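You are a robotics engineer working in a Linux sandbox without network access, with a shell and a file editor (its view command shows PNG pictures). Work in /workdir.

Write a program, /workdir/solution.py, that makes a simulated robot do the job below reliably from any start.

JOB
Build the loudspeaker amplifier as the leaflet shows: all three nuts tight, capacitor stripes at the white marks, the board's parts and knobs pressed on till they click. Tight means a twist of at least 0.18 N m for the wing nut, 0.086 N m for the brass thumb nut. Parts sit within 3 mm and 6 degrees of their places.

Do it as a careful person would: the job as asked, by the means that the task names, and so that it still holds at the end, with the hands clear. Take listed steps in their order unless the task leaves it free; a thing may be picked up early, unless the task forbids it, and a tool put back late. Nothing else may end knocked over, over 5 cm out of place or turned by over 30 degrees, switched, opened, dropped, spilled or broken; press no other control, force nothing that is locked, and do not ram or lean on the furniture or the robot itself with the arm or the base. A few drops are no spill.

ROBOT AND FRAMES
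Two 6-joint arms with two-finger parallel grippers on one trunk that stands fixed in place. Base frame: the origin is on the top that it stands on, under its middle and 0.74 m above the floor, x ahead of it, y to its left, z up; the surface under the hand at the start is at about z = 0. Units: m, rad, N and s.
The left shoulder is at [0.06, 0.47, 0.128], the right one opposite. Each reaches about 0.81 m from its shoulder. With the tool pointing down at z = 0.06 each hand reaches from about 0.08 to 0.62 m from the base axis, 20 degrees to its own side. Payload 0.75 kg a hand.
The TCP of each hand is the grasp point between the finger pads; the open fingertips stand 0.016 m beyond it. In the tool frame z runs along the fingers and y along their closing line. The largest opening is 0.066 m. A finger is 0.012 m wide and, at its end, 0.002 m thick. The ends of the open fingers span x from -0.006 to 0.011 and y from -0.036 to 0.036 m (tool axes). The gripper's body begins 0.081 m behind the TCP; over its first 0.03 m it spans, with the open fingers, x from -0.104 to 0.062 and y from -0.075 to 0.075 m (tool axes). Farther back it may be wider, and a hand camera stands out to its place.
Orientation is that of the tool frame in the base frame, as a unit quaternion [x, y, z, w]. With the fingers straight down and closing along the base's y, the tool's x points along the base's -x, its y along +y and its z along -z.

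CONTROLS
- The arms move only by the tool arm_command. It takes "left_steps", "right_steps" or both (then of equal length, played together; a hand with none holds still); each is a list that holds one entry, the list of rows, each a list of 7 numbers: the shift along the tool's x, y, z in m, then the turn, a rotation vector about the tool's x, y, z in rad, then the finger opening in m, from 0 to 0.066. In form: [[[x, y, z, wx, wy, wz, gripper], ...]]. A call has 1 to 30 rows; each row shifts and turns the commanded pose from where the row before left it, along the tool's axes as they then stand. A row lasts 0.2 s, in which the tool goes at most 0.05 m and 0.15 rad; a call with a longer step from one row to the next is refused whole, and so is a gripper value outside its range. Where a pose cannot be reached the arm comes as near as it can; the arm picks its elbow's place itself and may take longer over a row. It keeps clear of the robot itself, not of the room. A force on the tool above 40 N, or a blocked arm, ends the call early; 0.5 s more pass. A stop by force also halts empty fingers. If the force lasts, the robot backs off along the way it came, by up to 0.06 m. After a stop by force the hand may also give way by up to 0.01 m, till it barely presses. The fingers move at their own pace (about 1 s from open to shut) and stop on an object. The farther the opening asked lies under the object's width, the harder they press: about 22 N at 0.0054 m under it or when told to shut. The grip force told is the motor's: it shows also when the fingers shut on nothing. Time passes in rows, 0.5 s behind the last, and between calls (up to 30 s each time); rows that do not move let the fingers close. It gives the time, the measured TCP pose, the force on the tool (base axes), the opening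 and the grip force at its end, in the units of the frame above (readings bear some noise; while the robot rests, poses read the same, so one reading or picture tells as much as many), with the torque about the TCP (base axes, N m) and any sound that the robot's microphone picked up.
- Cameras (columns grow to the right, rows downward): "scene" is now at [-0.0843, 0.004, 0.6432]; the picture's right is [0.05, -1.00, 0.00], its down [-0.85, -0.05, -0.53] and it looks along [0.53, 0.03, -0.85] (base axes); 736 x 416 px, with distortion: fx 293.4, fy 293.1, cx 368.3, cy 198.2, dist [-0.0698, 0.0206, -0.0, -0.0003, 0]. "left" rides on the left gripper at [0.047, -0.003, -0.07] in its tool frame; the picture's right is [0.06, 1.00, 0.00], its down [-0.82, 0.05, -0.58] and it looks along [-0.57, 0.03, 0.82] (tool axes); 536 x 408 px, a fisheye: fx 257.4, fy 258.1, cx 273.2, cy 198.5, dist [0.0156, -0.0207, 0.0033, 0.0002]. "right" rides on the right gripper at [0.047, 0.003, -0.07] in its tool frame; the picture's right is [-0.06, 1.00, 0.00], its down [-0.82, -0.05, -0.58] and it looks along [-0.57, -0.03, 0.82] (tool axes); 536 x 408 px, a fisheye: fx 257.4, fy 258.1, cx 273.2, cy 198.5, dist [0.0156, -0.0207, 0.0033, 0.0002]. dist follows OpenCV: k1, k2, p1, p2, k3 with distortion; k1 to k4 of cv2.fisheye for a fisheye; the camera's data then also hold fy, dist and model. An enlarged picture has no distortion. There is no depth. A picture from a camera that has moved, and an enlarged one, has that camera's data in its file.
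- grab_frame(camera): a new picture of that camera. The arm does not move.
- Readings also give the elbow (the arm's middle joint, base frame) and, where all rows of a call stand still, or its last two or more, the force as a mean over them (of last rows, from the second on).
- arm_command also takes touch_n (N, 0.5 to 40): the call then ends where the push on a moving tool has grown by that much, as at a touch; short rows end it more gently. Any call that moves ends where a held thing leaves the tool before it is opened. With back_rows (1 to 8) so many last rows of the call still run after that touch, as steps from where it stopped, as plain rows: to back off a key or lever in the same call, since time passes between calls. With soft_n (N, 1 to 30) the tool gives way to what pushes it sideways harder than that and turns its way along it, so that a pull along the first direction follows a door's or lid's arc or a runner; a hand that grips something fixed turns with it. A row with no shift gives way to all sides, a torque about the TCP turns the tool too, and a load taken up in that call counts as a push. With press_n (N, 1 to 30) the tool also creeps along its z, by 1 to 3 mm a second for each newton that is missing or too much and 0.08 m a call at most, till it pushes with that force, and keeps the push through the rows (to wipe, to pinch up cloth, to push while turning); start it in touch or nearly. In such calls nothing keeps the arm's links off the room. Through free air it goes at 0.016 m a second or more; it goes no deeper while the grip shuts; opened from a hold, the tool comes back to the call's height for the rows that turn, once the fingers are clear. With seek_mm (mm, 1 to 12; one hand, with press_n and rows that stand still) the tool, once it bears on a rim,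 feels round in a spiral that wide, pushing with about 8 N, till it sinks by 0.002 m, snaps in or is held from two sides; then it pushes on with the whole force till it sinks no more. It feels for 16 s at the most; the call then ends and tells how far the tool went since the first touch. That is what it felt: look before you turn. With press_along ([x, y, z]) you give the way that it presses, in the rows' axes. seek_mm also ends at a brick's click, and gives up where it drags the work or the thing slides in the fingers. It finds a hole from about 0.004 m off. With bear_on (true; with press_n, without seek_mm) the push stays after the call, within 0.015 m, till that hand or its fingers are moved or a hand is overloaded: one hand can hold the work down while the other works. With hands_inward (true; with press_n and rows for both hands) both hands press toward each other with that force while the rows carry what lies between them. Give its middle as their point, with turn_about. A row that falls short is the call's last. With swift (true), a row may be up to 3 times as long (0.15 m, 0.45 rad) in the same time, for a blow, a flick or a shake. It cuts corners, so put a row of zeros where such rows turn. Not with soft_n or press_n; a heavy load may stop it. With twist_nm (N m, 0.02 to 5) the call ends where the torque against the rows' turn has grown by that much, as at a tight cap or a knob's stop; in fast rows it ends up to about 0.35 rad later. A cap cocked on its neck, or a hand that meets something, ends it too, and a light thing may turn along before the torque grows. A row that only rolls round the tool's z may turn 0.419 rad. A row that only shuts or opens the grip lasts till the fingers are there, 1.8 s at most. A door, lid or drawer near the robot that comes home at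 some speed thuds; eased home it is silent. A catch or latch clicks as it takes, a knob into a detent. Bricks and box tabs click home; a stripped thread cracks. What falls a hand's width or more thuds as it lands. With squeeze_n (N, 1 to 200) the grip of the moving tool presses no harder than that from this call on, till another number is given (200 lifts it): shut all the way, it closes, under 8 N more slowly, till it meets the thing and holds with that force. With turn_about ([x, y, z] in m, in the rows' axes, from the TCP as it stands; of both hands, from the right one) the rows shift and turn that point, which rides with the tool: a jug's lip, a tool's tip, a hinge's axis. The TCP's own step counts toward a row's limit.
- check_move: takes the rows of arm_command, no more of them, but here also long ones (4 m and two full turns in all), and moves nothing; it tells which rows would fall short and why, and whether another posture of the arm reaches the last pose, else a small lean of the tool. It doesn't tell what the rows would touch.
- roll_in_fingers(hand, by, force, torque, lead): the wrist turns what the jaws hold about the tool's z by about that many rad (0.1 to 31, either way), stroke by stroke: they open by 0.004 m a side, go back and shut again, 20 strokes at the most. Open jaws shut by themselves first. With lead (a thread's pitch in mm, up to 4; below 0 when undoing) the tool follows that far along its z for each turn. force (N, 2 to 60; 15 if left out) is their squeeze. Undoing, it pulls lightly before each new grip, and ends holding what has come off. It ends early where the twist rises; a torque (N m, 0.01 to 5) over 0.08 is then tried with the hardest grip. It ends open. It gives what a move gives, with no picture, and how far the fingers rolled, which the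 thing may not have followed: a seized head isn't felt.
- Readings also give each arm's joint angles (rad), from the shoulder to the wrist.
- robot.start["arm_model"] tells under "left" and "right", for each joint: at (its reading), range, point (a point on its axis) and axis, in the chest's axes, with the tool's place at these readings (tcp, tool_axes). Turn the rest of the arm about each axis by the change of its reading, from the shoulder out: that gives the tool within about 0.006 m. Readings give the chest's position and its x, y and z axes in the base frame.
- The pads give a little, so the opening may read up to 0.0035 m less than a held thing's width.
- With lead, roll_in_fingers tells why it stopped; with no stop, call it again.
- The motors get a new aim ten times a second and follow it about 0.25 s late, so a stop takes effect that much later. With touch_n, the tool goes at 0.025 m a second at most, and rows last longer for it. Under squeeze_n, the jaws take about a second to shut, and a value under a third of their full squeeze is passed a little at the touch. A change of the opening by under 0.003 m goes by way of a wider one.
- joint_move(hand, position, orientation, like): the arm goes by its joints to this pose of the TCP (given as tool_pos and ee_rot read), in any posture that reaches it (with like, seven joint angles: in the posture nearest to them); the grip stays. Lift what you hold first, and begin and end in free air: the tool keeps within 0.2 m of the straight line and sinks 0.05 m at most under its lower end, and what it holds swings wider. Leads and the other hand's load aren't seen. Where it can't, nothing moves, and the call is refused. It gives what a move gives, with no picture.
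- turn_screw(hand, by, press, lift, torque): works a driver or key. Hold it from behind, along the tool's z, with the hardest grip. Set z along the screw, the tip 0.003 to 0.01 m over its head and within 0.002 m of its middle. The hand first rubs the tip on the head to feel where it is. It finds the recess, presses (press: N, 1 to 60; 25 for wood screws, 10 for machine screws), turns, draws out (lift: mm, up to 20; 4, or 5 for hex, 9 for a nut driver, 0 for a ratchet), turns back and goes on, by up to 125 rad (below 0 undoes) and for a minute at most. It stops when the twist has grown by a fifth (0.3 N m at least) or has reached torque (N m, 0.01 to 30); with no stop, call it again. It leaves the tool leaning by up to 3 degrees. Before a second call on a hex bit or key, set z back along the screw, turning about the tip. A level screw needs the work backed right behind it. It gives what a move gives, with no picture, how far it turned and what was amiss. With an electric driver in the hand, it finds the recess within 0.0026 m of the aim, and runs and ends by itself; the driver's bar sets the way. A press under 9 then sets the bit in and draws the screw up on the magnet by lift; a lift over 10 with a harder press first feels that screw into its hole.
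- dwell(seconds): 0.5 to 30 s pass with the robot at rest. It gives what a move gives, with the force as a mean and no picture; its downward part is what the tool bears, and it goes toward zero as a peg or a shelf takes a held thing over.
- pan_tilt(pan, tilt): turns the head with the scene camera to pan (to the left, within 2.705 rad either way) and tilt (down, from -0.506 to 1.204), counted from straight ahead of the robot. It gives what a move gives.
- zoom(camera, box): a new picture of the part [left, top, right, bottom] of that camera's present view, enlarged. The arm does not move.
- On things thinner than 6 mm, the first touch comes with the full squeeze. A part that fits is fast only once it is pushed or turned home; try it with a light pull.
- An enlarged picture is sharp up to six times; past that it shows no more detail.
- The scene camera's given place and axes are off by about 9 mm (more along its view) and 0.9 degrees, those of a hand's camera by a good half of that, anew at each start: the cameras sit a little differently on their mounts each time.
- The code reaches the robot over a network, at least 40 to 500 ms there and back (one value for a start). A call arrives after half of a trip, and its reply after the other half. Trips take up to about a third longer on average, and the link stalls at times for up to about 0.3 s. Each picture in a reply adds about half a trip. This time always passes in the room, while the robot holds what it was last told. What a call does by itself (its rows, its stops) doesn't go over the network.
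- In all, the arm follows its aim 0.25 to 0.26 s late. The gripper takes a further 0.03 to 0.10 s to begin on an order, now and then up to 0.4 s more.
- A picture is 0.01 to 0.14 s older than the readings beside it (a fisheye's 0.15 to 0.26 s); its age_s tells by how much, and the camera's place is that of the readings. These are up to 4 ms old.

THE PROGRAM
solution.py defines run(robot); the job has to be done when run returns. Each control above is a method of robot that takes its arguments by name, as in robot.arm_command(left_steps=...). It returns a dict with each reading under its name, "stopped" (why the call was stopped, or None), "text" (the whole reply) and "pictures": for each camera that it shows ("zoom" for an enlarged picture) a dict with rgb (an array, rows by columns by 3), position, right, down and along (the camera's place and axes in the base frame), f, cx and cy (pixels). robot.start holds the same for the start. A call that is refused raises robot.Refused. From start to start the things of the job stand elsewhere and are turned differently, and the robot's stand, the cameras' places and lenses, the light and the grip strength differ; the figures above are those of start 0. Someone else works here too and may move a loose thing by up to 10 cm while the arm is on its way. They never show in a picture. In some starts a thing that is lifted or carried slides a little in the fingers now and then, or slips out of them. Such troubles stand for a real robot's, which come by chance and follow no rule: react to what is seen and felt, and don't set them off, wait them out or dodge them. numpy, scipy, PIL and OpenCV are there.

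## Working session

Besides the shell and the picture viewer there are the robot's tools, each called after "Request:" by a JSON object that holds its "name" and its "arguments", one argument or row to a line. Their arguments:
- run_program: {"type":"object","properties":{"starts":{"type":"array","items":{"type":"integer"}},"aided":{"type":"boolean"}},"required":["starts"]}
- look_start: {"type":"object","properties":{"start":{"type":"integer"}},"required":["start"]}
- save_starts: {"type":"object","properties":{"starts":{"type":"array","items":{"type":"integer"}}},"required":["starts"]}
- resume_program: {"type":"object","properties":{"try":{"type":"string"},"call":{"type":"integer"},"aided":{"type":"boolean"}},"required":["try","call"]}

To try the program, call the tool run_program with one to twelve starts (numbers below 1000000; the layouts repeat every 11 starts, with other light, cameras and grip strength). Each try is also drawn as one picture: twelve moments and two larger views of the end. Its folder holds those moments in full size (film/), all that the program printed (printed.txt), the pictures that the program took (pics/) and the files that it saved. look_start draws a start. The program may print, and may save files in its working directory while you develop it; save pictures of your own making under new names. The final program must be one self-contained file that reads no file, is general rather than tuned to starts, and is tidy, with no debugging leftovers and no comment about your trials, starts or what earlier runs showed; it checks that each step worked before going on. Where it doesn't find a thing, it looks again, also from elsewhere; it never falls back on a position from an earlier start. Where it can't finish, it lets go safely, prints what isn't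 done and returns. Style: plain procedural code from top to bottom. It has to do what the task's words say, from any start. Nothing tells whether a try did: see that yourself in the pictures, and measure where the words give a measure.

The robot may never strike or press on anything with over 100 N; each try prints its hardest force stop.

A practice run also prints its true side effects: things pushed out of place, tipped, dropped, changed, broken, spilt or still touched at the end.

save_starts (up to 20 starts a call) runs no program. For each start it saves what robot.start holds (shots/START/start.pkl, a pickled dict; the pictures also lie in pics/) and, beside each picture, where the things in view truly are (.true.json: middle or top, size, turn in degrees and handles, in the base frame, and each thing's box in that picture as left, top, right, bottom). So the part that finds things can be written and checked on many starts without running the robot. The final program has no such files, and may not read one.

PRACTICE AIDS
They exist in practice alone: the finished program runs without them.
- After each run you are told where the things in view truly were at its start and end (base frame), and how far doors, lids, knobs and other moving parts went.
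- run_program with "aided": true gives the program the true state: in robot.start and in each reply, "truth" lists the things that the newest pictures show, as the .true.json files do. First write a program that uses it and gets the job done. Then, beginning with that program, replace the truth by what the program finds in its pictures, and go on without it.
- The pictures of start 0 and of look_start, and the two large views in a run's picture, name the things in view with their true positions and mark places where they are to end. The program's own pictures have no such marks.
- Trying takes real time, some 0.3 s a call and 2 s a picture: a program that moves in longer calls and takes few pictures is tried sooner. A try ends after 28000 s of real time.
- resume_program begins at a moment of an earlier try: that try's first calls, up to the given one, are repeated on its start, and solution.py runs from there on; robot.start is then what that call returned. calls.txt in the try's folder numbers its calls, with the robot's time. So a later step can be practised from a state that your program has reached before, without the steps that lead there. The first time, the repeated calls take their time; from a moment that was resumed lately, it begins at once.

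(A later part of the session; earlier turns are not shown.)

```bash
cd /workdir; cat src/c_parts.py src/d_vision.py
```

```text
def polar(radius, degrees, z):
    return radius * np.cos(np.radians(degrees)), radius * np.sin(np.radians(degrees)), z


def ringed_hole(x, y, ring, hole):
    return [rod('grey', x, y, ring, 0, 0.04), rod('shade', x, y, hole, 0, 0.06)]


def capacitor_solids():
    solids = [rod('blue', 0, 0, 22, 1, 29), rod('blue', 0, 0, 20, 0, 30), rod('pale', 0, 0, 16.3, 30, 30.05)]
    for a, b in ((155, 180), (180, 205)):
        solids.append(block('white', [polar(8.2, a, 3.5), polar(11.25, a, 3.5), polar(11.25, b, 3.5), polar(8.2, b, 3.5)],
                            [polar(8.2, a, 30.3), polar(11.25, a, 29.7), polar(11.25, b, 29.7), polar(8.2, b, 30.3)]))
    return solids + [rod('metal', x, y, 1.5, -5.7, 0) for x, y in CAPACITOR_PINS]


def wing_nut_solids():
    solids = [rod('side', 0, 0, 13, 0, 7.9), rod('grey', 0, 0, 12.6, 7.9, 8), rod('shade', 0, 0, 6.6, 8, 8.05)]
    for sign in (-1, 1):
        for corners in (((5.3, 2), (11.3, 4), (16, 13), (5.3, 8)), ((5.3, 8), (16, 13), (13, 17), (8.8, 15.2))):
            solids.append(block('side', *([(sign * x, y, z) for x, z in corners] for y in (-1.4, 1.4))))
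    return solids


def board_solids():
    solids = [box('green', 0, 0, 150, 110, -2, 0), box('amber', -2, 2, 15.5, 21.7, 0, 20),
              box('black', *CARD_SEAT[:2], 41.5, 8.8, 0, 8.7), box('black', *FUSE_SEAT[:2], 23.6, 8.8, 0, 8.7)]
    for x, y in STUDS:
        solids += ringed_hole(x, y, 10, 4.8)
    for sign in (-1, 1):
        solids += ringed_hole(SINK_SEAT[0] + sign * 12.7, SINK_SEAT[1], 5.3, 3.1)
    for x, y, _ in CAPACITOR_SEATS:
        solids += [rod('white', x, y, 26.8, 0, 0.01), rod('green', x, y, 25.1, 0, 0.02),
                   box('white', x - 10.4, y, 4.2, 14, 0, 0.03)]
        for dx, dy in CAPACITOR_PINS:
            solids += ringed_hole(x + dx, y + dy, 4.5, 2.3)
    for x, y, _ in KNOB_SEATS:
        solids += [box('teal', x, y, 12.7, 11.6, 0, 8), rod('metal', x, y, 5.8, 8, 18)]
    return solids


def chassis_solids():
    solids = [box('side', 0, 0, 270, 135.8, PLATE - 2, PLATE - 0.05), box('grey', 0, 0, 270, 135.8, PLATE - 0.05, PLATE),
              rod('metal', *BOLT, 5.4, PLATE, 54.5)]
    solids += [box('black', 0, sign * 69, 270, 2.2, 2, 15.5) for sign in (-1, 1)]
    return solids + [rod('metal', BOARD_MIDDLE + x, y, 3.6, PLATE, 30.2 if x * y > 0 else 27) for x, y in STUDS]


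def tray_solids(length, width, height):
    return [box('side', 0, 0, length, width, 0, height - 0.05), box('wood', 0, 0, length, width, height - 0.05, height)]


def finger_solids(opening):
    solids = []
    for sign in (-1, 1):
        tip, root, wide, base = ([(x, sign * (opening / MM / 2 + y), z) for x, y in ((x0, y0), (x1, y0), (x1, y1), (x0, y1))]
                                 for x0, x1, y0, y1, z in ((-1.9, 8.05, -0.07, 1.36, 16), (-18.7, 17, 4.6, 22, -30),
                                                           (-18.7, 17, 4.6, 60, -30), (-33, 19, 8.6, 60, -70)))
        solids += [block('black', root, tip), block('black', base, wide)]
    return solids


# Places on the chassis and on the board; a seat is where the underside of a part's body ends up.
PLATE = 8.0
BOLT = (-90, 0)
BOARD_MIDDLE = 50
STUDS = ((-66, -46), (66, 46), (-66, 46), (66, -46))
CAPACITOR_PINS = ((5, 0), (-5, 3.3), (-5, -3.3))
CAPACITOR_SEATS = ((-44, 30, 0), (-44, 1, 0))
FUSE_SEAT, CARD_SEAT, SINK_SEAT = (-32, -34, 9), (44, 6, 9), (12, 42, 0)
KNOB_SEATS = ((-1, -38, 8.2), (24, -38, 8.2), (49, -38, 8.2))
TRAY_HOLES = {'capacitor': ((90, 52), (90, 0)), 'sink': ((90, -52),), 'card': ((45, 39),), 'fuse': ((45, -39),)}

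SOLIDS = {
    'mat': [box('mat', 0, 0, 315, 725.5, -0.1, 0)],
    'chassis': chassis_solids(),
    'small tray': tray_solids(226, 164, 14) + [rod('shade', 90, y, 15.6, 14, 14.05) for y in (0, 52)]
    + [box('shade', 90, -52, 4, 29.2, 14, 14.05), box('shade', 45, -39, 2.3, 16.4, 14, 14.05)]
    + [rod('wood', -90, y, 3, 14, 19) for y in (-58.5, -19.5, 19.5, 58.5)],
    'large tray': tray_solids(270, 180, 8) + [box('wood', -72, y, 90, 8, 8, 18) for y in (-46, 46)]
    + [rod('wood', 98, y, size, 8, top) for y in (-48, 48) for size, top in ((26, 20), (5, 28))],
    'board': board_solids(),
    'pad': [rod('black', 0, 0, 56, 0.5, 2.7), rod('side', 0, 0, 8, 2.7, 2.75)],
    'disc': [rod('side', 0, 0, 44, 0, 2.9), rod('grey', 0, 0, 43.6, 2.9, 3), rod('side', 0, 0, 8, 3, 3.05)],
    'transformer': [rod('copper', 0, 0, size, 21, top) for size, top in ((58.3, 21.6), (57.8, 24.5), (56.6, 27), (55, 28.8), (53, 29.8))]
    + [rod('side', 0, 0, size, low, 9.6) for size, low in ((57.8, 5.5), (56.6, 3), (53, 0))]
    + [rod('yellow', 0, 0, 58.5, 9.6, 21.5), rod('black', 0, 0, 27.2, 29.8, 29.9), rod('shade', 0, 0, 7.4, 29.9, 30)],
    'wing nut': wing_nut_solids(),
    'spacer': [rod('white', 0, 0, 12, 0.45, 11.55), rod('white end', 0, 0, 11.3, 0.25, 11.75), rod('side', 0, 0, 5, 0.2, 11.8)],
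    'thumb nut': [rod('brass', 0, 0, 16.1, 4.4, 12.1), rod('brass end', 0, 0, 15.1, 4, 13), rod('brass', 0, 0, 10, 0, 4),
                  rod('shade', 0, 0, 5.6, -0.05, 13.05)],
    'capacitor': capacitor_solids(),
    'fuse': [box('orange', 0, 0, 18.9, 4.3, 0.15, 11.85), box('orange end', 0, 0, 18.85, 4.25, 0.1, 11.9)]
    + [box('metal', x, 0, 5, 0.8, -6.1, 0.1) for x in (-4.75, 4.75)],
    'card': [box('red', 0, 0, 38, 1.5, 0, 28), box('shade', 0, 0, 20.2, 5.6, 9.5, 21.2), box('brass', 0, 0, 30, 1.5, -5.2, 0)],
    'sink': [box('black', 0, 0, 36, 4, 0, 30)] + [box('black', x, 0, 1.4, 14, 0, 30) for x in np.linspace(-17.3, 17.3, 8)]
    + [rod('metal', x, 0, 2.4, -5.5, 0) for x in (-12.7, 12.7)],
}
SOLIDS.update({f'{paint} knob': [rod(paint, 0, 0, 17.7, 0, 15.25), rod(paint, 0, 0, 16.2, 15.25, 16),
                                 rod('grey', 0, 0, 11.9, 16, 16.05), rod('shade', 0, 0, 6.6, 0, -0.05)]
               for paint in ('red', 'black')})
SOLIDS['stocked tray'] = SOLIDS['large tray'] + [rod('black', 98, 48, 56, 20, 23), rod('grey', 98, -48, 44, 20, 23)]
ROOM_BY_THE_MAT = [box('side', 0, 620, 1600, 200, 0, 900), box('side', -70, -428, 26, 26, 0, 8), box('side', -70, -589, 142, 300, 0, 11),
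                   box('side', -70, -593, 130, 300, 0, 39), box('side', -70, -615, 125, 260, 0, 80)]
ROBOT_STAND = [rod('side', 0, 0, 104, 0, 25), rod('side', 0, 0, 72, 0, 700)] + [rod('side', 50, y, 240, 0, 80) for y in (-470, 470)]
FIXTURES = ('mat', 'chassis', 'small tray', 'large tray')
SHAPES = {kind: shape_of(solids, 1.5 if kind in FIXTURES + ('stocked tray',) else 0.7 if kind == 'board' else 0.35)
          for kind, solids in SOLIDS.items()}

# The loose things in the order of search: how many, the paint that gives them away, and in how many
# ways they fit their seat (0: turned any way).
PARTS = {
    'board': (1, 'green', 1), 'transformer': (1, 'copper', 0), 'capacitor': (2, 'blue', 1), 'card': (1, 'red', 2),
    'fuse': (1, 'amber', 2), 'thumb nut': (2, 'brass', 0), 'red knob': (1, 'red', 0), 'pad': (1, 'black', 0),
    'sink': (1, 'black', 2), 'black knob': (2, 'black', 0), 'disc': (1, 'grey', 0), 'spacer': (4, 'white', 0),
    'wing nut': (1, 'grey', 2),
}


# ---------------------------------------------------------------- matching drawings to pictures

def pixels(picture, points):
    seen = moved(inv(picture['pose']), points)
    return picture['f'] * seen[..., :2] / np.maximum(seen[..., 2:], 1e-3) + picture['centre']


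def rays_through(picture, spots):
    flat = (np.asarray(spots, float) - picture['centre']) / picture['f']
    return np.concatenate([flat, np.ones_like(flat[..., :1])], -1) @ picture['pose'][:3, :3].T


def on_level(picture, spots, height):
    """Where the lines of sight through these pixels meet a level plane."""
    rays, eye = rays_through(picture, spots), picture['pose'][:3, 3]
    return eye + rays * (height - eye[2]) / np.minimum(rays[..., 2:], -1e-3)


def cast(shape, pose, eye, rays):
    """Distance to the first solid along each unit ray (inf for none), and that solid's paint."""
    eye, rays = moved(inv(pose), eye), rays @ pose[:3, :3]
    towards = shape['middle'] - eye
    ray, solid = np.nonzero((towards ** 2).sum(1) - (rays @ towards.T) ** 2 < shape['extent'] ** 2)
    slope = np.einsum('kpc,kc->kp', shape['normal'][solid], rays[ray]) + 1e-12
    crossing = (shape['offset'] - shape['normal'] @ eye)[solid] / slope
    radius = np.where(shape['radius'] > 0, shape['radius'], 10.0)[solid]
    a = (rays[ray, :2] ** 2).sum(1) + 1e-12
    b = (rays[ray, :2] * towards[solid, :2]).sum(1)
    square = b * b - a * ((towards[solid, :2] ** 2).sum(1) - radius ** 2)
    root = np.sqrt(np.maximum(square, 0))
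    near = np.maximum(np.where(slope < 0, crossing, -np.inf).max(1), (b - root) / a)
    far = np.minimum(np.where(slope > 0, crossing, np.inf).min(1), (b + root) / a)
    hits = np.nonzero((square > 0) & (near < far) & (near > 0))[0]
    hits = hits[np.argsort(-near[hits])]
    distance, paint = np.full(len(rays), np.inf), np.zeros(len(rays), int)
    distance[ray[hits]], paint[ray[hits]] = near[hits], shape['paint'][solid[hits]]
    return distance, paint


def cast_all(things, eye, rays):
    """As cast, for several (shape, pose) pairs; also tells which of them is hit (-1 for none)."""
    distance, paint, which = np.full(len(rays), np.inf), np.zeros(len(rays), int), np.full(len(rays), -1)
    for index, (shape, pose) in enumerate(things):
        reach, colour = cast(shape, pose, eye, rays)
        nearer = reach < distance
        distance[nearer], paint[nearer], which[nearer] = reach[nearer], colour[nearer], index
    return distance, paint, which


def outline(picture, shape, pose, others=(), step=5.0):
    """The thing's edges as this picture should show them, with the paints on their two sides."""
    eye = picture['pose'][:3, 3]
    local_eye = moved(inv(pose), eye)
    pixel = max(norm(local_eye - shape['centre']), 0.05) / picture['f']
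    use = np.nonzero(shape['rank'] % max(1, int(step * pixel / shape['pitch'] + 0.5)) == 0)[0]
    local, side = shape['point'][use], shape['side'][use, None]
    away = (local_eye - local) * [1, 1, 0]
    share = np.minimum(shape['radius'][shape['owner'][use], None] * abs(side) / norm(away, axis=1)[:, None], 1)
    local = local + share ** 2 * away + side * share * np.sqrt(1 - share ** 2) * np.cross(UP, away)
    point = moved(pose, local)
    spot = pixels(picture, point)
    height, width = picture['rgb'].shape[:2]
    keep = (spot > 3).all(1) & (spot < [width - 4, height - 4]).all(1) & ((point - eye) @ picture['pose'][:3, 2] > 0.02)
    use, local, point, spot = use[keep], local[keep], point[keep], spot[keep]
    things = [(shape, pose), *others]
    along = pixels(picture, point + 0.1 * MM * shape['direction'][use] @ pose[:3, :3].T) - spot
    keep = cast_all(things, eye, unit(point - eye))[0] > norm(point - eye, axis=1) - 0.3 * MM
    keep &= norm(along, axis=1) > 0.2 * 0.1 * MM * picture['f'] / norm(point - eye, axis=1)
    local, point, spot, normal = local[keep], point[keep], spot[keep], unit(along[keep])[:, ::-1] * [1, -1]
    rays = unit(rays_through(picture, np.vstack([spot - 1.2 * normal, spot + 1.2 * normal])))
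    distance, paint, which = (value.reshape(2, -1) for value in cast_all(things, eye, rays))
    flip = distance[1] < distance[0]
    normal[flip] *= -1
    paint[:, flip], which[:, flip] = paint[::-1, flip], which[::-1, flip]
    keep = (which[0] == 0) & (paint[0] != paint[1])
    return dict(local=local[keep], spot=spot[keep], normal=normal[keep], inner=paint[0, keep], outer=paint[1, keep])


def faces(picture, shape, pose, others=()):
    """Pixels spread over the thing with the paints to expect there, and the share of it that is in view."""
    eye = picture['pose'][:3, 3]
    corners = pixels(picture, moved(pose, np.where(np.indices((2, 2, 2)).reshape(3, -1).T, shape['low'], shape['high'])))
    spot = np.stack(np.meshgrid(*np.linspace(corners.min(0), corners.max(0), 17).T), -1).reshape(-1, 2)
    rays = unit(rays_through(picture, spot))
    distance, paint = cast(shape, pose, eye, rays)
    seen = (distance < cast_all(others, eye, rays)[0]) & (spot > 1).all(1) & (spot < np.array(picture['rgb'].shape[1::-1]) - 2).all(1)
    return spot[seen], paint[seen], seen.sum() / max(np.isfinite(distance).sum(), 1)


def to_hsv(picture, rgb):
    return cv2.cvtColor(rgb.astype(np.float32) * picture['gain'], cv2.COLOR_RGB2HSV)


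def likeness(hsv, paint):
    """How well colours fit a paint, from 0 to 1."""
    hue0, hue1, sat0, sat1, val0, val1 = np.moveaxis(PAINT_RANGES[paint], -1, 0)
    hue = np.abs((hsv[..., 0] - (hue0 + hue1) / 2 + 180) % 360 - 180) - (hue1 - hue0) / 2
    hue = hue * ((sat0 > 0) | (hsv[..., 1] > 0.25))
    sat = np.maximum(sat0 - hsv[..., 1], hsv[..., 1] - sat1)
    val = np.maximum(val0 - hsv[..., 2], hsv[..., 2] - val1)
    return np.clip(1 - np.maximum(np.maximum(hue / 8, sat / 0.12), val / 0.12), 0, 1)


def match_edges(picture, edges, span):
    """Looks up to span pixels to both sides of each edge point: offset of the best edge, and its merit."""
    steps = np.arange(-span - 3, span + 4, dtype=np.float32)
    across = edges['spot'][:, None] + edges['normal'][:, None] * steps[:, None]
    along = edges['normal'][:, None, ::-1] * [1, -1]
    profile = sum(cv2.remap(picture['rgb'], (across + k * along).astype(np.float32), None, cv2.INTER_LINEAR,
                            borderMode=cv2.BORDER_REPLICATE).astype(np.float32) for k in (-1.2, 0, 1.2)) / 3
    light = profile ** 1.5
    change = norm(light[:, 2:] - light[:, :-2], axis=2)
    contrast = norm(profile[:, 4:-2] - profile[:, 2:-4], axis=2) / (20 + 0.25 * profile[:, 3:-3].max(2))
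    hsv = to_hsv(picture, profile)
    inner, outer = (likeness(hsv, edges[side][:, None]) for side in ('inner', 'outer'))
    before, after = np.maximum(inner[:, :-6], inner[:, 1:-5]), np.minimum(inner[:, 6:], inner[:, 5:-1])
    beyond = np.where(edges['outer'][:, None] == PAINT['any'], 1 - after, np.maximum(outer[:, 6:], outer[:, 5:-1]))
    left, middle, right = change[:, 1:-3], change[:, 2:-2], change[:, 3:-1]
    merit = contrast ** 2 / (contrast ** 2 + 0.3 ** 2) * (0.2 + 0.8 * before) * (0.4 + 0.6 * beyond)
    merit *= (middle >= left) & (middle > right)
    best = (merit * (1 - 0.5 * (steps[3:-3] / span) ** 2) * (1 + 0.1 * np.minimum(contrast, 2))).argmax(1)
    pick = np.arange(len(best)), best
    fine = 0.5 * (right - left)[pick] / np.maximum((2 * middle - left - right)[pick], 1e-6)
    return best - span + np.clip(fine, -0.5, 0.5), merit[pick]


def spread(shifts, turns, axes=np.eye(3)):
    """The weight of a belief about a pose, from its spreads (mm and degrees) along three axes."""
    weight = np.zeros((6, 6))
    weight[:3, :3] = axes[:3, :3] / (np.ones(3) * shifts * MM) ** 2 @ axes[:3, :3].T
    weight[3:, 3:] = axes[:3, :3] / np.radians(np.ones(3) * turns) ** 2 @ axes[:3, :3].T
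    return weight


def edge_slopes(picture, point, normal, origin):
    """How each edge point moves across its edge (pixels) when the thing is nudged."""
    seen = moved(inv(picture['pose']), point)
    slope = np.c_[normal, -(normal * seen[:, :2]).sum(1) / seen[:, 2]] * picture['f'] / seen[:, 2:]
    slope = slope @ picture['pose'][:3, :3].T
    return np.c_[slope, np.cross(point - origin, slope)]


def unseen(pose):
    return dict(pose=pose, score=0.0, edges=0.0, count=0, share=0.0, weight=np.zeros((6, 6)))


def fit(picture, shape, pose, belief, others=(), spans=(8, 5, 3, 2), expected=None, step=5.0):
    """Moves the drawing onto the picture's edges. The belief ties it to the expected pose.

    Gives the pose, scores from 0 to 1 (in all, and for the edges alone), how much is in view (edge points, share)
    and what that tells (a weight).
    """
    expected = pose if expected is None else expected
    found = unseen(pose)
    for span in spans:
        edges = outline(picture, shape, pose, others, step)
        if len(edges['spot']) < 8:
            return found
        offset, merit = match_edges(picture, edges, span)
        goal = edges['spot'] + offset[:, None] * edges['normal']
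        for scale in (span, span / 2, span / 3, span / 4):
            point = moved(pose, edges['local'])
            miss = ((goal - pixels(picture, point)) * edges['normal']).sum(1)
            slopes = edge_slopes(picture, point, edges['normal'], pose[:3, 3])
            trust = merit / (1 + (miss / scale) ** 2) ** 2 / 1.5
            weight = slopes.T * trust @ slopes
            pull = slopes.T @ (trust * miss) + belief @ twist_between(pose, expected)
            pose = nudged(pose, np.linalg.solve(weight + belief, pull))
        _, cell, crowd = np.unique((edges['spot'] // step) @ [1, 1e4], return_inverse=True, return_counts=True)
        score = np.average(merit / (1 + (miss / 1.2) ** 4), weights=1 / np.maximum(crowd[cell], 2))
        found.update(pose=pose, score=float(score), count=len(miss), weight=weight)
    spot, paint, found['share'] = faces(picture, shape, pose, others)
    found['edges'] = found['score']
    if len(spot):
        columns, rows = np.round(spot).astype(int).T
        found['score'] *= float(likeness(to_hsv(picture, picture['rgb'][None, rows, columns])[0], paint).mean())
    return found


def facing(picture, point, radius, pixel):
    """The picture around a point, as a camera turned towards it would show it at this size of pixel."""
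    eye = picture['pose'][:3, 3]
    along = unit(point - eye)
    right = unit(np.cross(picture['pose'][:3, 1], along))
    half = int(radius / pixel) + 4
    view = dict(pose=frame(np.c_[right, np.cross(along, right), along], eye), f=norm(point - eye) / pixel,
                centre=np.array([half, half], float), gain=picture['gain'])
    finer = int(np.clip(picture['f'] / view['f'] + 0.5, 1, 4))
    side = (2 * half + 1) * finer
    corners = np.array([(0, 0), (side, 0), (side, side), (0, side)], np.float32)
    source = pixels(picture, eye + rays_through(view, (corners + 0.5) / finer - 0.5)).astype(np.float32)
    rgb = cv2.warpPerspective(picture['rgb'], cv2.getPerspectiveTransform(source, corners), (side, side), borderMode=cv2.BORDER_REPLICATE)
    view['rgb'] = cv2.resize(rgb, (2 * half + 1, 2 * half + 1), interpolation=cv2.INTER_AREA)
    return view


def search(picture, shape, poses, reach, others=(), detail=22):
    """Slides the drawing, in each of these poses, up to reach over the picture. Gives the poses, best first."""
    pixel = shape['size'] / detail
    view = facing(picture, moved(poses[0], shape['centre']), reach + 1.3 * shape['size'], pixel)
    smooth = cv2.GaussianBlur(view['rgb'].astype(np.float32), (0, 0), 0.7)
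    scale = 4 * (20 + 0.25 * smooth.max(2))
    dx, dy = cv2.Sobel(smooth, -1, 1, 0), cv2.Sobel(smooth, -1, 0, 1)
    strength = [norm(dx * np.cos(a) + dy * np.sin(a), axis=2) / scale for a in np.arange(8) * np.pi / 8]
    strength = [np.maximum(strength[k] - 0.7 * strength[(k + 4) % 8], 0) for k in range(8)]
    hsv = to_hsv(view, view['rgb'])
    maps = np.array([cv2.blur(s / (s + 0.25), (2, 2), anchor=(0, 0)) for s in strength] +
                    [likeness(hsv, paint) for paint in range(len(PAINTS))], np.float32)
    side, limit = maps.shape[1], int(reach / pixel)
    slides = np.stack(np.meshgrid(*[np.arange(-limit, limit + 1)] * 2), -1).reshape(-1, 2)
    slides = slides[norm(slides, axis=1) <= limit + 0.5]
    batches = np.array_split(slides @ [1, side], len(slides) // 200 + 1)
    results = []
    for pose in poses:
        edges = outline(view, shape, pose, others, 2.5)
        if len(edges['spot']) < 8:
            continue
        way = np.round(np.arctan2(edges['normal'][:, 1], edges['normal'][:, 0]) * 8 / np.pi).astype(int) % 8
        free = edges['outer'] == PAINT['any']
        inside, paint, _ = faces(view, shape, pose, others)
        layer = np.r_[way, 8 + edges['inner'], 8 + np.where(free, edges['inner'], edges['outer']), 8 + paint]
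        spot = np.vstack([edges['spot'], edges['spot'] + 0.5 - 1.6 * edges['normal'],
                          edges['spot'] + 0.5 + 1.6 * edges['normal'], inside + 0.5]).astype(int).clip(limit, side - 1 - limit)
        weight = np.r_[np.r_[np.full(len(way), 0.45), np.full(len(way), 0.25), np.where(free, -0.2, 0.2)] / (len(way) + 4),
                       np.full(len(paint), 0.5) / (len(paint) + 2)].astype(np.float32)
        index = (layer * side + spot[:, 1]) * side + spot[:, 0]
        score = np.concatenate([maps.ravel()[part[:, None] + index] @ weight for part in batches]) + 0.2 * free.mean()
        middle = moved(pose, shape['centre'])
        place = on_level(view, pixels(view, middle) + slides[score.argmax()], middle[2])
        results.append((score.max(), shift(*(place - middle)) @ pose))
    return [pose for _, pose in sorted(results, key=lambda result: -result[0])]


def likeliest(picture, shape, poses, others):
    """Of poses in which a thing fills the same room, the one whose paints fit the picture best."""
    view = facing(picture, moved(poses[0], shape['centre']), 1.2 * shape['size'], shape['size'] / 36)
    eye, hsv = view['pose'][:3, 3], to_hsv(view, view['rgb']).reshape(-1, 3)
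    rays = unit(rays_through(view, np.argwhere(np.ones(view['rgb'].shape[:2]))[:, ::-1]))
    hidden = cast_all(others, eye, rays)[0]
    scores = []
    for pose in poses:
        distance, paint = cast(shape, pose, eye, rays)
        seen = distance < hidden
        scores.append((likeness(hsv[seen], paint[seen]) - 0.4).sum())
    return poses[int(np.argmax(scores))]
```

```bash
cd /workdir; cat src/e_survey.py
```

```text
# ---------------------------------------------------------------- what is where

# WORLD holds what is known of the room: the pose of each fixture and the list of loose things.
WORLD = dict(things=[], obstacles=[])
GOOD_SCORE, SURE_SCORE = 0.33, 0.6
# How far from where it was last a thing is looked for on top of others, or leaning on them.
ASTRAY = 0.12


def fixtures():
    return [(SHAPES[kind], WORLD[kind]) for kind in FIXTURES if kind in WORLD]


def things_in_place(but=None):
    return [(SHAPES[thing['kind']], thing['pose']) for thing in WORLD['things']
            if thing is not but and thing['pose'] is not None]


def near(things, point, radius):
    return [(shape, pose) for shape, pose in things if norm(moved(pose, shape['centre']) - point) < radius + shape['size']]


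def pose_of(carrier):
    return WORLD[carrier] if carrier in FIXTURES else next(thing['pose'] for thing in WORLD['things'] if thing['kind'] == carrier)


def follow_fixture(kind, old, new):
    """Slides a tray, or the chassis with all that is on it, as a frame on it has gone from one pose to another."""
    change = shift(*new[:2, 3]) @ about_z(twist_between(old, new)[5]) @ shift(*-old[:2, 3])
    WORLD[kind] = change @ WORLD[kind]
    for thing in WORLD['things']:
        if kind == 'chassis' and thing['seat'] is not None and thing['pose'] is not None:
            thing['pose'] = change @ thing['pose']


def level_at(point):
    """The height of the surface that a small thing would rest on here."""
    level = 0.0
    decks = [(WORLD[kind], size, height) for kind, size, height in
             (('small tray', (113, 82), 14), ('large tray', (135, 90), 8), ('chassis', (135, 70), PLATE))]
    decks += [(WORLD['large tray'] @ shift(0.098, y), (13, 13), 20) for y in (-0.048, 0.048)]
    decks += [(thing['pose'], (75, 55), 0) for thing in WORLD['things'] if thing['kind'] == 'board' and thing['done']]
    for pose, size, height in decks:
        if (abs(moved(inv(pose), point)[:2]) < np.array(size) * MM).all():
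            level = max(level, pose[2, 3] + height * MM)
    return level


def tray_seats(kind):
    return [WORLD['small tray'] @ shift(x * MM, y * MM, 14 * MM) @ about_z(np.pi / 2) for x, y in TRAY_HOLES.get(kind, ())]


def turns(kind, count):
    ways = PARTS[kind][2]
    return [about_z(angle) for angle in np.arange(count // ways if ways else 1) * 2 * np.pi / count]


def rest_poses(kind, level):
    """The ways a thing can rest on a surface, each with its middle above the origin."""
    shape = SHAPES[kind]
    ways = []
    if kind not in ('card', 'fuse', 'sink'):
        ways += [(turn, -shape['low'][2]) for turn in turns(kind, 36 if kind == 'board' else 24)]
    if kind in ('thumb nut', 'red knob', 'black knob'):
        ways.append((about_x(np.pi), shape['high'][2]))
    if kind not in ('board', 'pad', 'disc', 'transformer'):
        ways += [(about_z(angle) @ about_x(np.pi / 2), shape['high'][1])
                 for angle in np.arange(12 if kind == 'spacer' else 24) * np.pi / 12]
    return [frame(turn, (*-moved(turn, shape['centre'])[:2], level + height)) for turn, height in ways]


def best_fit(picture, kind, poses, reach, belief, others, tries=3, guesses=()):
    """Searches for a thing in these poses and fits the likeliest ones, and the guesses as they are."""
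    shape = SHAPES[kind]
    best = unseen(poses[0])
    for pose in [*search(picture, shape, poses, reach, others, 45 if shape['size'] > 0.06 else 22)[:tries], *guesses]:
        middle = moved(pose, shape['centre'])
        rough = facing(picture, middle, 1.5 * shape['size'], shape['size'] / (110 if shape['size'] > 0.06 else 40))
        found = fit(rough, shape, pose, belief, others, (7, 5, 3), step=3)
        found = fit(picture, shape, found['pose'], belief, others, (5, 3, 2), pose)
        if found['score'] > best['score']:
            best = found
    if kind in ('capacitor', 'sink') and best['score'] > 0.1:
        ends = [np.eye(4)] + [shift(z=0.03) @ about_y(np.pi)] * int(best['pose'][2, 2] < 0.5)
        rolls = turns(kind, 36 if kind == 'capacitor' else 2)
        poses = [likeliest(picture, shape, [best['pose'] @ end @ roll for roll in rolls], others) for end in ends]
        best = max((fit(picture, shape, pose, belief, others, (3, 2)) for pose in poses), key=lambda found: found['score'])
    return best


def examine(picture, kind, spot, others):
    """Tries a thing of this kind at a spot of a scene picture, on each surface that it could stand on."""
    shape = SHAPES[kind]
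    belief = spread((10, 10, 8), (7, 7, 15)) if kind == 'board' else spread((10, 10, 0.7), (3, 3, 15))
    rise = shape['centre'][2] - shape['low'][2]
    around = [on_level(picture, spot, height + rise) + (dx, dy, 0) for height in (0, 0.02)
              for dx, dy in ((0, 0), (0.008, 0), (-0.008, 0), (0, 0.008), (0, -0.008))]
    best = unseen(np.eye(4))
    for level in [0.014] if kind == 'board' else sorted({level_at(point) for point in around}):
        point = on_level(picture, spot, level + rise)
        poses = [shift(*point[:2]) @ pose for pose in rest_poses(kind, level)]
        poses += [seat @ turn for seat in tray_seats(kind) if norm(seat[:2, 3] - point[:2]) < 0.02 and level > 0.01
                  for turn in turns(kind, 24 if kind == 'capacitor' else 2)]
        found = best_fit(picture, kind, poses, 0.006 + 0.3 * shape['size'], belief, near(others, point, 0.06),
                         6 if kind == 'wing nut' else 3)
        if kind != 'board' and abs(level_at(moved(found['pose'], shape['centre'])) - level) > MM:
            found['score'] *= 0.8
        found['score'] *= min(1.0, found['share'] / 0.6) ** 2
        if found['score'] > best['score']:
            best = found
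    return best


def ground_under(points, others):
    """The height of the topmost surface at each of these places."""
    eye = points.mean(0) + 50 * UP
    return np.maximum(eye[2] - cast_all(others, eye, unit(points - eye))[0], 0)


def leaning_turns(kind):
    """Turns of a thing that are spread round each of the ways in which it can rest."""
    rings = ((0, 1), (0.3, 6), (0.6, 12), (0.95, 16)) if is_round(kind) else ((0, 1), (0.35, 6))
    chosen = []
    for turn in (frame(rotation(polar(tilt, 360 * index / count, 0))) @ frame(rest)
                 for tilt, count in rings for index in range(count) for rest in rest_poses(kind, 0.0)):
        if not is_round(kind) or all(turn[:3, 2] @ other[:3, 2] < 0.972 for other in chosen):
            chosen.append(turn)
    return chosen


def examine_leaning(picture, kind, spot, others):
    """Tries a thing of this kind at a spot of a picture, lying on or leaning against what is there."""
    shape, eye, ray = SHAPES[kind], picture['pose'][:3, 3], unit(rays_through(picture, [spot]))
    behind = max((eye + ray[0] * min(cast_all(others, eye, ray)[0][0], 9))[2], 0)
    point = on_level(picture, spot, min(behind, 0.05) + 0.3 * shape['size'])
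    others = near(others, point, 0.03 + shape['size'])
    solid = [(one, pose) for one, pose in others if any(one is known for known in SHAPES.values())]
    ground = ground_under(point + np.mgrid[-1:1:15j, -1:1:15j, 0:1].reshape(3, -1).T * (shape['size'] + 0.004), solid)
    if abs(ground - level_at(point)).max() < 2 * MM:
        return unseen(np.eye(4))
    poses = []
    for turn in leaning_turns(kind):
        rim, height = moved(turn, shape['point'][::len(shape['point']) // 60] - shape['centre']), point[2]
        for share in (1, 0.5):
            points = rim + on_level(picture, spot, height)
            height += share * np.percentile(ground_under(points, solid) - points[:, 2], 90)
        poses.append(shift(*on_level(picture, spot, height + MM)) @ turn @ shift(*-shape['centre']))
    sunk = [(one, raised(pose, -3 * MM)) for one, pose in others]
    found = best_fit(picture, kind, poses, 0.006 + 0.4 * shape['size'], spread((10, 10, 6), (12, 12, 15)), sunk, 8)
    return dict(found, score=0.88 * found['score'] * min(1.0, found['share'] / 0.5) ** 2)


def shrunk(picture, factor):
    return dict(picture, rgb=cv2.resize(picture['rgb'], None, fx=1 / factor, fy=1 / factor, interpolation=cv2.INTER_AREA),
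                f=picture['f'] / factor, centre=(picture['centre'] + 0.5) / factor - 0.5)


def in_work_area(points):
    x, y = points[..., 0], points[..., 1]
    inside = (x > -0.07) & (x < 0.68) & (y > WORLD['kit edge'] - 0.02) & (y < WORLD['wall'] - 0.01)
    for foot, right, left in WORLD['leaflets']:
        inside &= (x < foot) | (y < right - 0.6 * (x - foot)) | (y > left + 0.6 * (x - foot))
    for cx, cy, radius in ((0, 0, 0.055), (0.05, 0.47, 0.105), (0.05, -0.47, 0.105)):
        inside &= np.hypot(x - cx, y - cy) > radius
    return inside


def sight_near(picture, spots, points, reach):
    """Which of the lines of sight through these pixels pass within reach of any of the points."""
    towards = np.reshape(points, (-1, 1, 3)) - picture['pose'][:3, 3]
    return (norm(np.cross(towards, unit(rays_through(picture, np.reshape(spots, (-1, 2))))), axis=2) < reach).any(0)


def paint_spots(picture, kind, known, lasts):
    """Middles of the patches of a thing's paint that no known thing accounts for; near its last places, also on top of those."""
    small, paint = shrunk(picture, 2), PARTS[kind][1]
    hsv = to_hsv(small, small['rgb'])
    mask = likeness(hsv, PAINT[paint]) > 0.75
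    spots = np.c_[columns, rows]
    keep = in_work_area(on_level(small, spots, 0.008))
    eye = small['pose'][:3, 3]
    _, under, which = cast_all([(grown(shape), pose) for shape, pose in [(SHAPES['chassis'], WORLD['chassis'])] + known], eye,
                               unit(rays_through(small, spots[keep])))
    on_plate = (which == 0) & (under == PAINT['grey'])
    on_top = (which > 0) & (likeness(hsv[rows[keep], columns[keep]], under) < 0.2) & sight_near(small, spots[keep], lasts, ASTRAY)
    if paint in ('grey', 'white'):
        plate = np.zeros(mask.shape + (1,), np.float32)
        plate[rows[keep], columns[keep], 0] = on_plate
        usual = cv2.blur(small['rgb'] * plate, (45, 45)) / (cv2.blur(plate, (45, 45))[..., None] + 1e-6)
        on_plate &= abs(small['rgb'] / (usual + 1) - 1).max(2)[rows[keep], columns[keep]] > 0.13
    keep[keep] = (which < 0) | on_plate | on_top
    mask[rows[~keep], columns[~keep]] = False
    mask = cv2.morphologyEx(mask.astype(np.uint8), cv2.MORPH_OPEN, np.ones((2, 2)))
    count, _, stats, middles = cv2.connectedComponentsWithStats(cv2.morphologyEx(mask, cv2.MORPH_CLOSE, np.ones((7, 7))))
    spots = []
    for index in range(1, count):
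        size = SHAPES[kind]['size'] * small['f'] / norm(on_level(small, middles[index], 0) - eye)
        if (0.02 if kind == 'wing nut' else 0.2) < stats[index, cv2.CC_STAT_AREA] / size ** 2 < 6:
            spots.append(middles[index] * 2 + 0.5)
    return np.reshape(spots, (-1, 2))


def grown(shape, margin=1.5 * MM):
    """The shape made a little larger all round, for ray casting."""
    return dict(shape, offset=shape['offset'] + margin, extent=shape['extent'] + 2 * margin,
                radius=np.where(shape['radius'] > 0, shape['radius'] + margin, 0))


def misses_at(kind, pose):
    """How often a hand has come in vain for such a thing here."""
    return sum(one == kind and norm((place - pose)[:3, 3]) < 0.012 for one, place in WORLD['misses'])


def find_kind(picture, kind, hands, point=np.zeros(3), reach=9.0):
    """Fits of the unknown things of one kind that a wide picture shows (within reach of a point), the surest first."""
    known = things_in_place() + hands
    wanted = [thing for thing in loose_things(kind) if thing['pose'] is None]
    lasts = [thing['last'][:3, 3] * [1, 1, 0] for thing in wanted if thing['last'] is not None]
    spots = paint_spots(picture, kind, known, lasts)
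    spots = spots[sight_near(picture, spots, point, reach)]
    found = [examine(picture, kind, spot, known + fixtures()[1:]) for spot in spots]
    if sum(one['score'] > SURE_SCORE for one in found) < len(wanted):
        found += [examine_leaning(picture, kind, spot, known + fixtures()[1:]) for spot in spots[sight_near(picture, spots, lasts, ASTRAY)]]
    for candidate in found:
        candidate['score'] *= 0.65 ** misses_at(kind, candidate['pose'])
        if kind in ('pad', 'disc'):
            candidate['score'] *= min(1.0, abs(unit(moved(inv(candidate['pose']), picture['pose'][:3, 3]))[2]) / 0.45)
    sure, taken = [], [moved(pose, shape['centre']) for shape, pose in known if shape is SHAPES[kind]]
    for candidate in sorted(found, key=lambda one: -one['score']):
        middle = moved(candidate['pose'], SHAPES[kind]['centre'])
        if candidate['score'] > GOOD_SCORE and in_work_area(middle) and all(norm(middle - other) > 0.011 for other in taken):
            sure.append(candidate)
            taken.append(middle)
    note('find', kind, len(spots), [round(float(one['score']), 2) for one in found])  # DBG
    return sure


def top_view(picture):
    """The bench seen straight from above: its colours and the place of each cell."""
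    x, y = np.meshgrid(np.arange(0.0, 0.7, 0.003), np.arange(-0.5, 0.66, 0.003), indexing='ij')
    points = np.stack([x, y, 0 * x], -1)
    small = shrunk(picture, 4)
    return cv2.remap(small['rgb'], pixels(small, points).astype(np.float32), None, cv2.INTER_LINEAR), points


def patches(mask, least):
    """The connected patches of a mask with at least so many cells, the largest first."""
    count, labels, stats, _ = cv2.connectedComponentsWithStats(
        cv2.morphologyEx(mask.astype(np.uint8), cv2.MORPH_OPEN, np.ones((3, 3))))
    return [labels == 1 + index for index in np.argsort(-stats[1:, cv2.CC_STAT_AREA]) if stats[1 + index, cv2.CC_STAT_AREA] >= least]


def white_balance(colours, brightness=0.55):
    """Gains that make the chassis plate, of which these are colours, a middle grey."""
    return (brightness / np.maximum(np.median(colours, 0), 1)).astype(np.float32)


def find_fixtures(picture):
    """Finds the mat, the chassis and the trays, and corrects the picture's colours and its camera's pose by them."""
    top, points = top_view(picture)
    hsv = to_hsv(picture, top)
    blue = patches((abs(hsv[..., 0] - 207) < 14) & (hsv[..., 1] > 0.32) & (points[..., 1] > -0.34), 150)
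    if not blue:
        return False
    cells = points[np.any(blue, 0)]
    low, high = cells.min(0), cells.max(0)
    over_mat = ((points[..., 1] > low[1]) & (points[..., 1] < high[1]) & (points[..., 0] < high[0] + 0.012)
                & (points[..., 0] > 0.08))
    grey = patches(over_mat & (hsv[..., 1] < 0.26) & (hsv[..., 2] > 0.2) & (abs(hsv[..., 0] - 35) > 25) | over_mat & (hsv[..., 1] < 0.13), 1500)
    if not grey:
        return False
    picture['gain'] = white_balance(top[grey[0]])
    hsv = to_hsv(picture, top)
    (x, y), sides, angle = cv2.minAreaRect(points[grey[0]][:, :2].astype(np.float32))
    lengthwise = np.radians(angle if sides[0] > sides[1] else angle + 90)
    loose = spread(15, 1.2)
    found = {'mat': best_fit(picture, 'mat', [shift(*(low + high) / 2) @ about_z(a) for a in (-0.03, 0, 0.03)], 0.08, loose, [], 1)}
    level_camera(picture, found)
    flat = spread((15, 15, 1), (0.3, 0.3, 3))
    found['chassis'] = best_fit(picture, 'chassis', [shift(x, y) @ about_z(lengthwise + a) for a in (0, np.pi)], 0.03, flat, [])
    middle = found['mat']['pose'][:3, 3]
    for kind, offset, reach in (('small tray', (-0.03, -0.25, 0), 0.07), ('large tray', (-0.03, 0.24, 0), 0.1)):
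        poses = [shift(*middle + offset) @ about_z(a) for a in np.radians(np.arange(-42, 43, 3))]
        found[kind] = best_fit(picture, 'stocked tray' if kind == 'large tray' else kind, poses, reach, flat,
                               [(SHAPES['mat'], found['mat']['pose'])])
    for _ in range(2):
        for kind in FIXTURES:
            others = [(SHAPES[other], found[other]['pose']) for other in FIXTURES if other != kind]
            found[kind] = fit(picture, SHAPES[kind], found[kind]['pose'], spread(3, 0.5), others, (4, 3, 2))
        level_camera(picture, found)
    note('fixtures', {kind: round(found[kind]['score'], 2) for kind in FIXTURES})  # DBG
    if min(one['score'] for one in found.values()) < 0.18 or found['chassis']['score'] < 0.35:
        return False
    WORLD.update({kind: found[kind]['pose'] for kind in FIXTURES})
    WORLD['bench'] = shape_of([(paint, moved(WORLD[kind], corners), radius) for kind in FIXTURES
                               for paint, corners, radius in SOLIDS[kind]], 1.5)
    find_surroundings(picture)
    return True


def level_camera(picture, found):
    """Moves the camera so that the fixtures lie flat on the bench, and settles their poses."""
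    total, pull, levers = np.diag(np.diag(spread(20, 2))[2:5]), np.zeros(3), {}
    for kind, one in found.items():
        x, y, z = one['pose'][:3, 3]
        levers[kind] = np.array([z, -one['pose'][1, 2], one['pose'][0, 2]]), np.array([[1, y, -x], [0, 1, 0], [0, 0, 1]])
        weight = inv(inv(one['weight'] + spread(50, 10))[2:5, 2:5] + inv(spread(0.7, 0.05))[2:5, 2:5])
        total += levers[kind][1].T @ weight @ levers[kind][1]
        pull -= levers[kind][1].T @ weight @ levers[kind][0]
    lift, roll, pitch = np.linalg.solve(total, pull)
    correction = frame(rotation([roll, pitch, 0]), (0, 0, lift))
    picture['pose'] = correction @ picture['pose']
    for kind, one in found.items():
        weight = one['weight'] + spread(50, 10)
        off = levers[kind][0] + levers[kind][1] @ [lift, roll, pitch]
        dx, dy, turn = np.linalg.solve(weight[np.ix_([0, 1, 5], [0, 1, 5])], weight[[0, 1, 5], 2:5] @ off)
        pose = correction @ one['pose']
        one['pose'] = shift(pose[0, 3] + dx, pose[1, 3] + dy) @ about_z(heading(pose) + turn)


def find_surroundings(picture):
    """Finds what the arms have to keep clear of: the wall, the other kit on its red mat, the leaflets."""
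    top, points = top_view(picture)
    x, y = points[:, 0, 0], points[0, :, 1]
    far, middle = WORLD['mat'][0, 3] + 0.1575, WORLD['mat'][1, 3]
    WORLD['wall'], WORLD['kit edge'] = middle + 0.52, middle - 0.405
    paper = to_hsv(picture, top)[..., 1] < 0.16
    strip = paper[(x > far + 0.045) & (x < far + 0.065)].mean(0) * (y > WORLD['kit edge']) * (y < WORLD['wall'] - 0.03)
    centre = y[np.convolve(strip, np.ones(int(0.436 / (y[1] - y[0]))), 'same').argmax()]
    foot = x[((paper[:, abs(y - centre) < 0.2].mean(1) > 0.5) & (x > far) | (x > far + 0.04)).argmax()]
    WORLD['leaflets'] = [(foot, centre - 0.218, centre + 0.218), (far + 0.003, middle - 0.88, middle - 0.448)]
    solids = [(paint, moved(WORLD['mat'], corners), radius) for paint, corners, radius in ROOM_BY_THE_MAT] + ROBOT_STAND
    for foot, right, left in np.array(WORLD['leaflets']) / MM:
        solids.append(block('side', *([(x, y, z) for x, y in ((front, right), (950, right), (950, left), (front, left))]
                                      for front, z in ((foot, 0), (foot + 148, 265)))))
    WORLD['obstacles'] = solids
```

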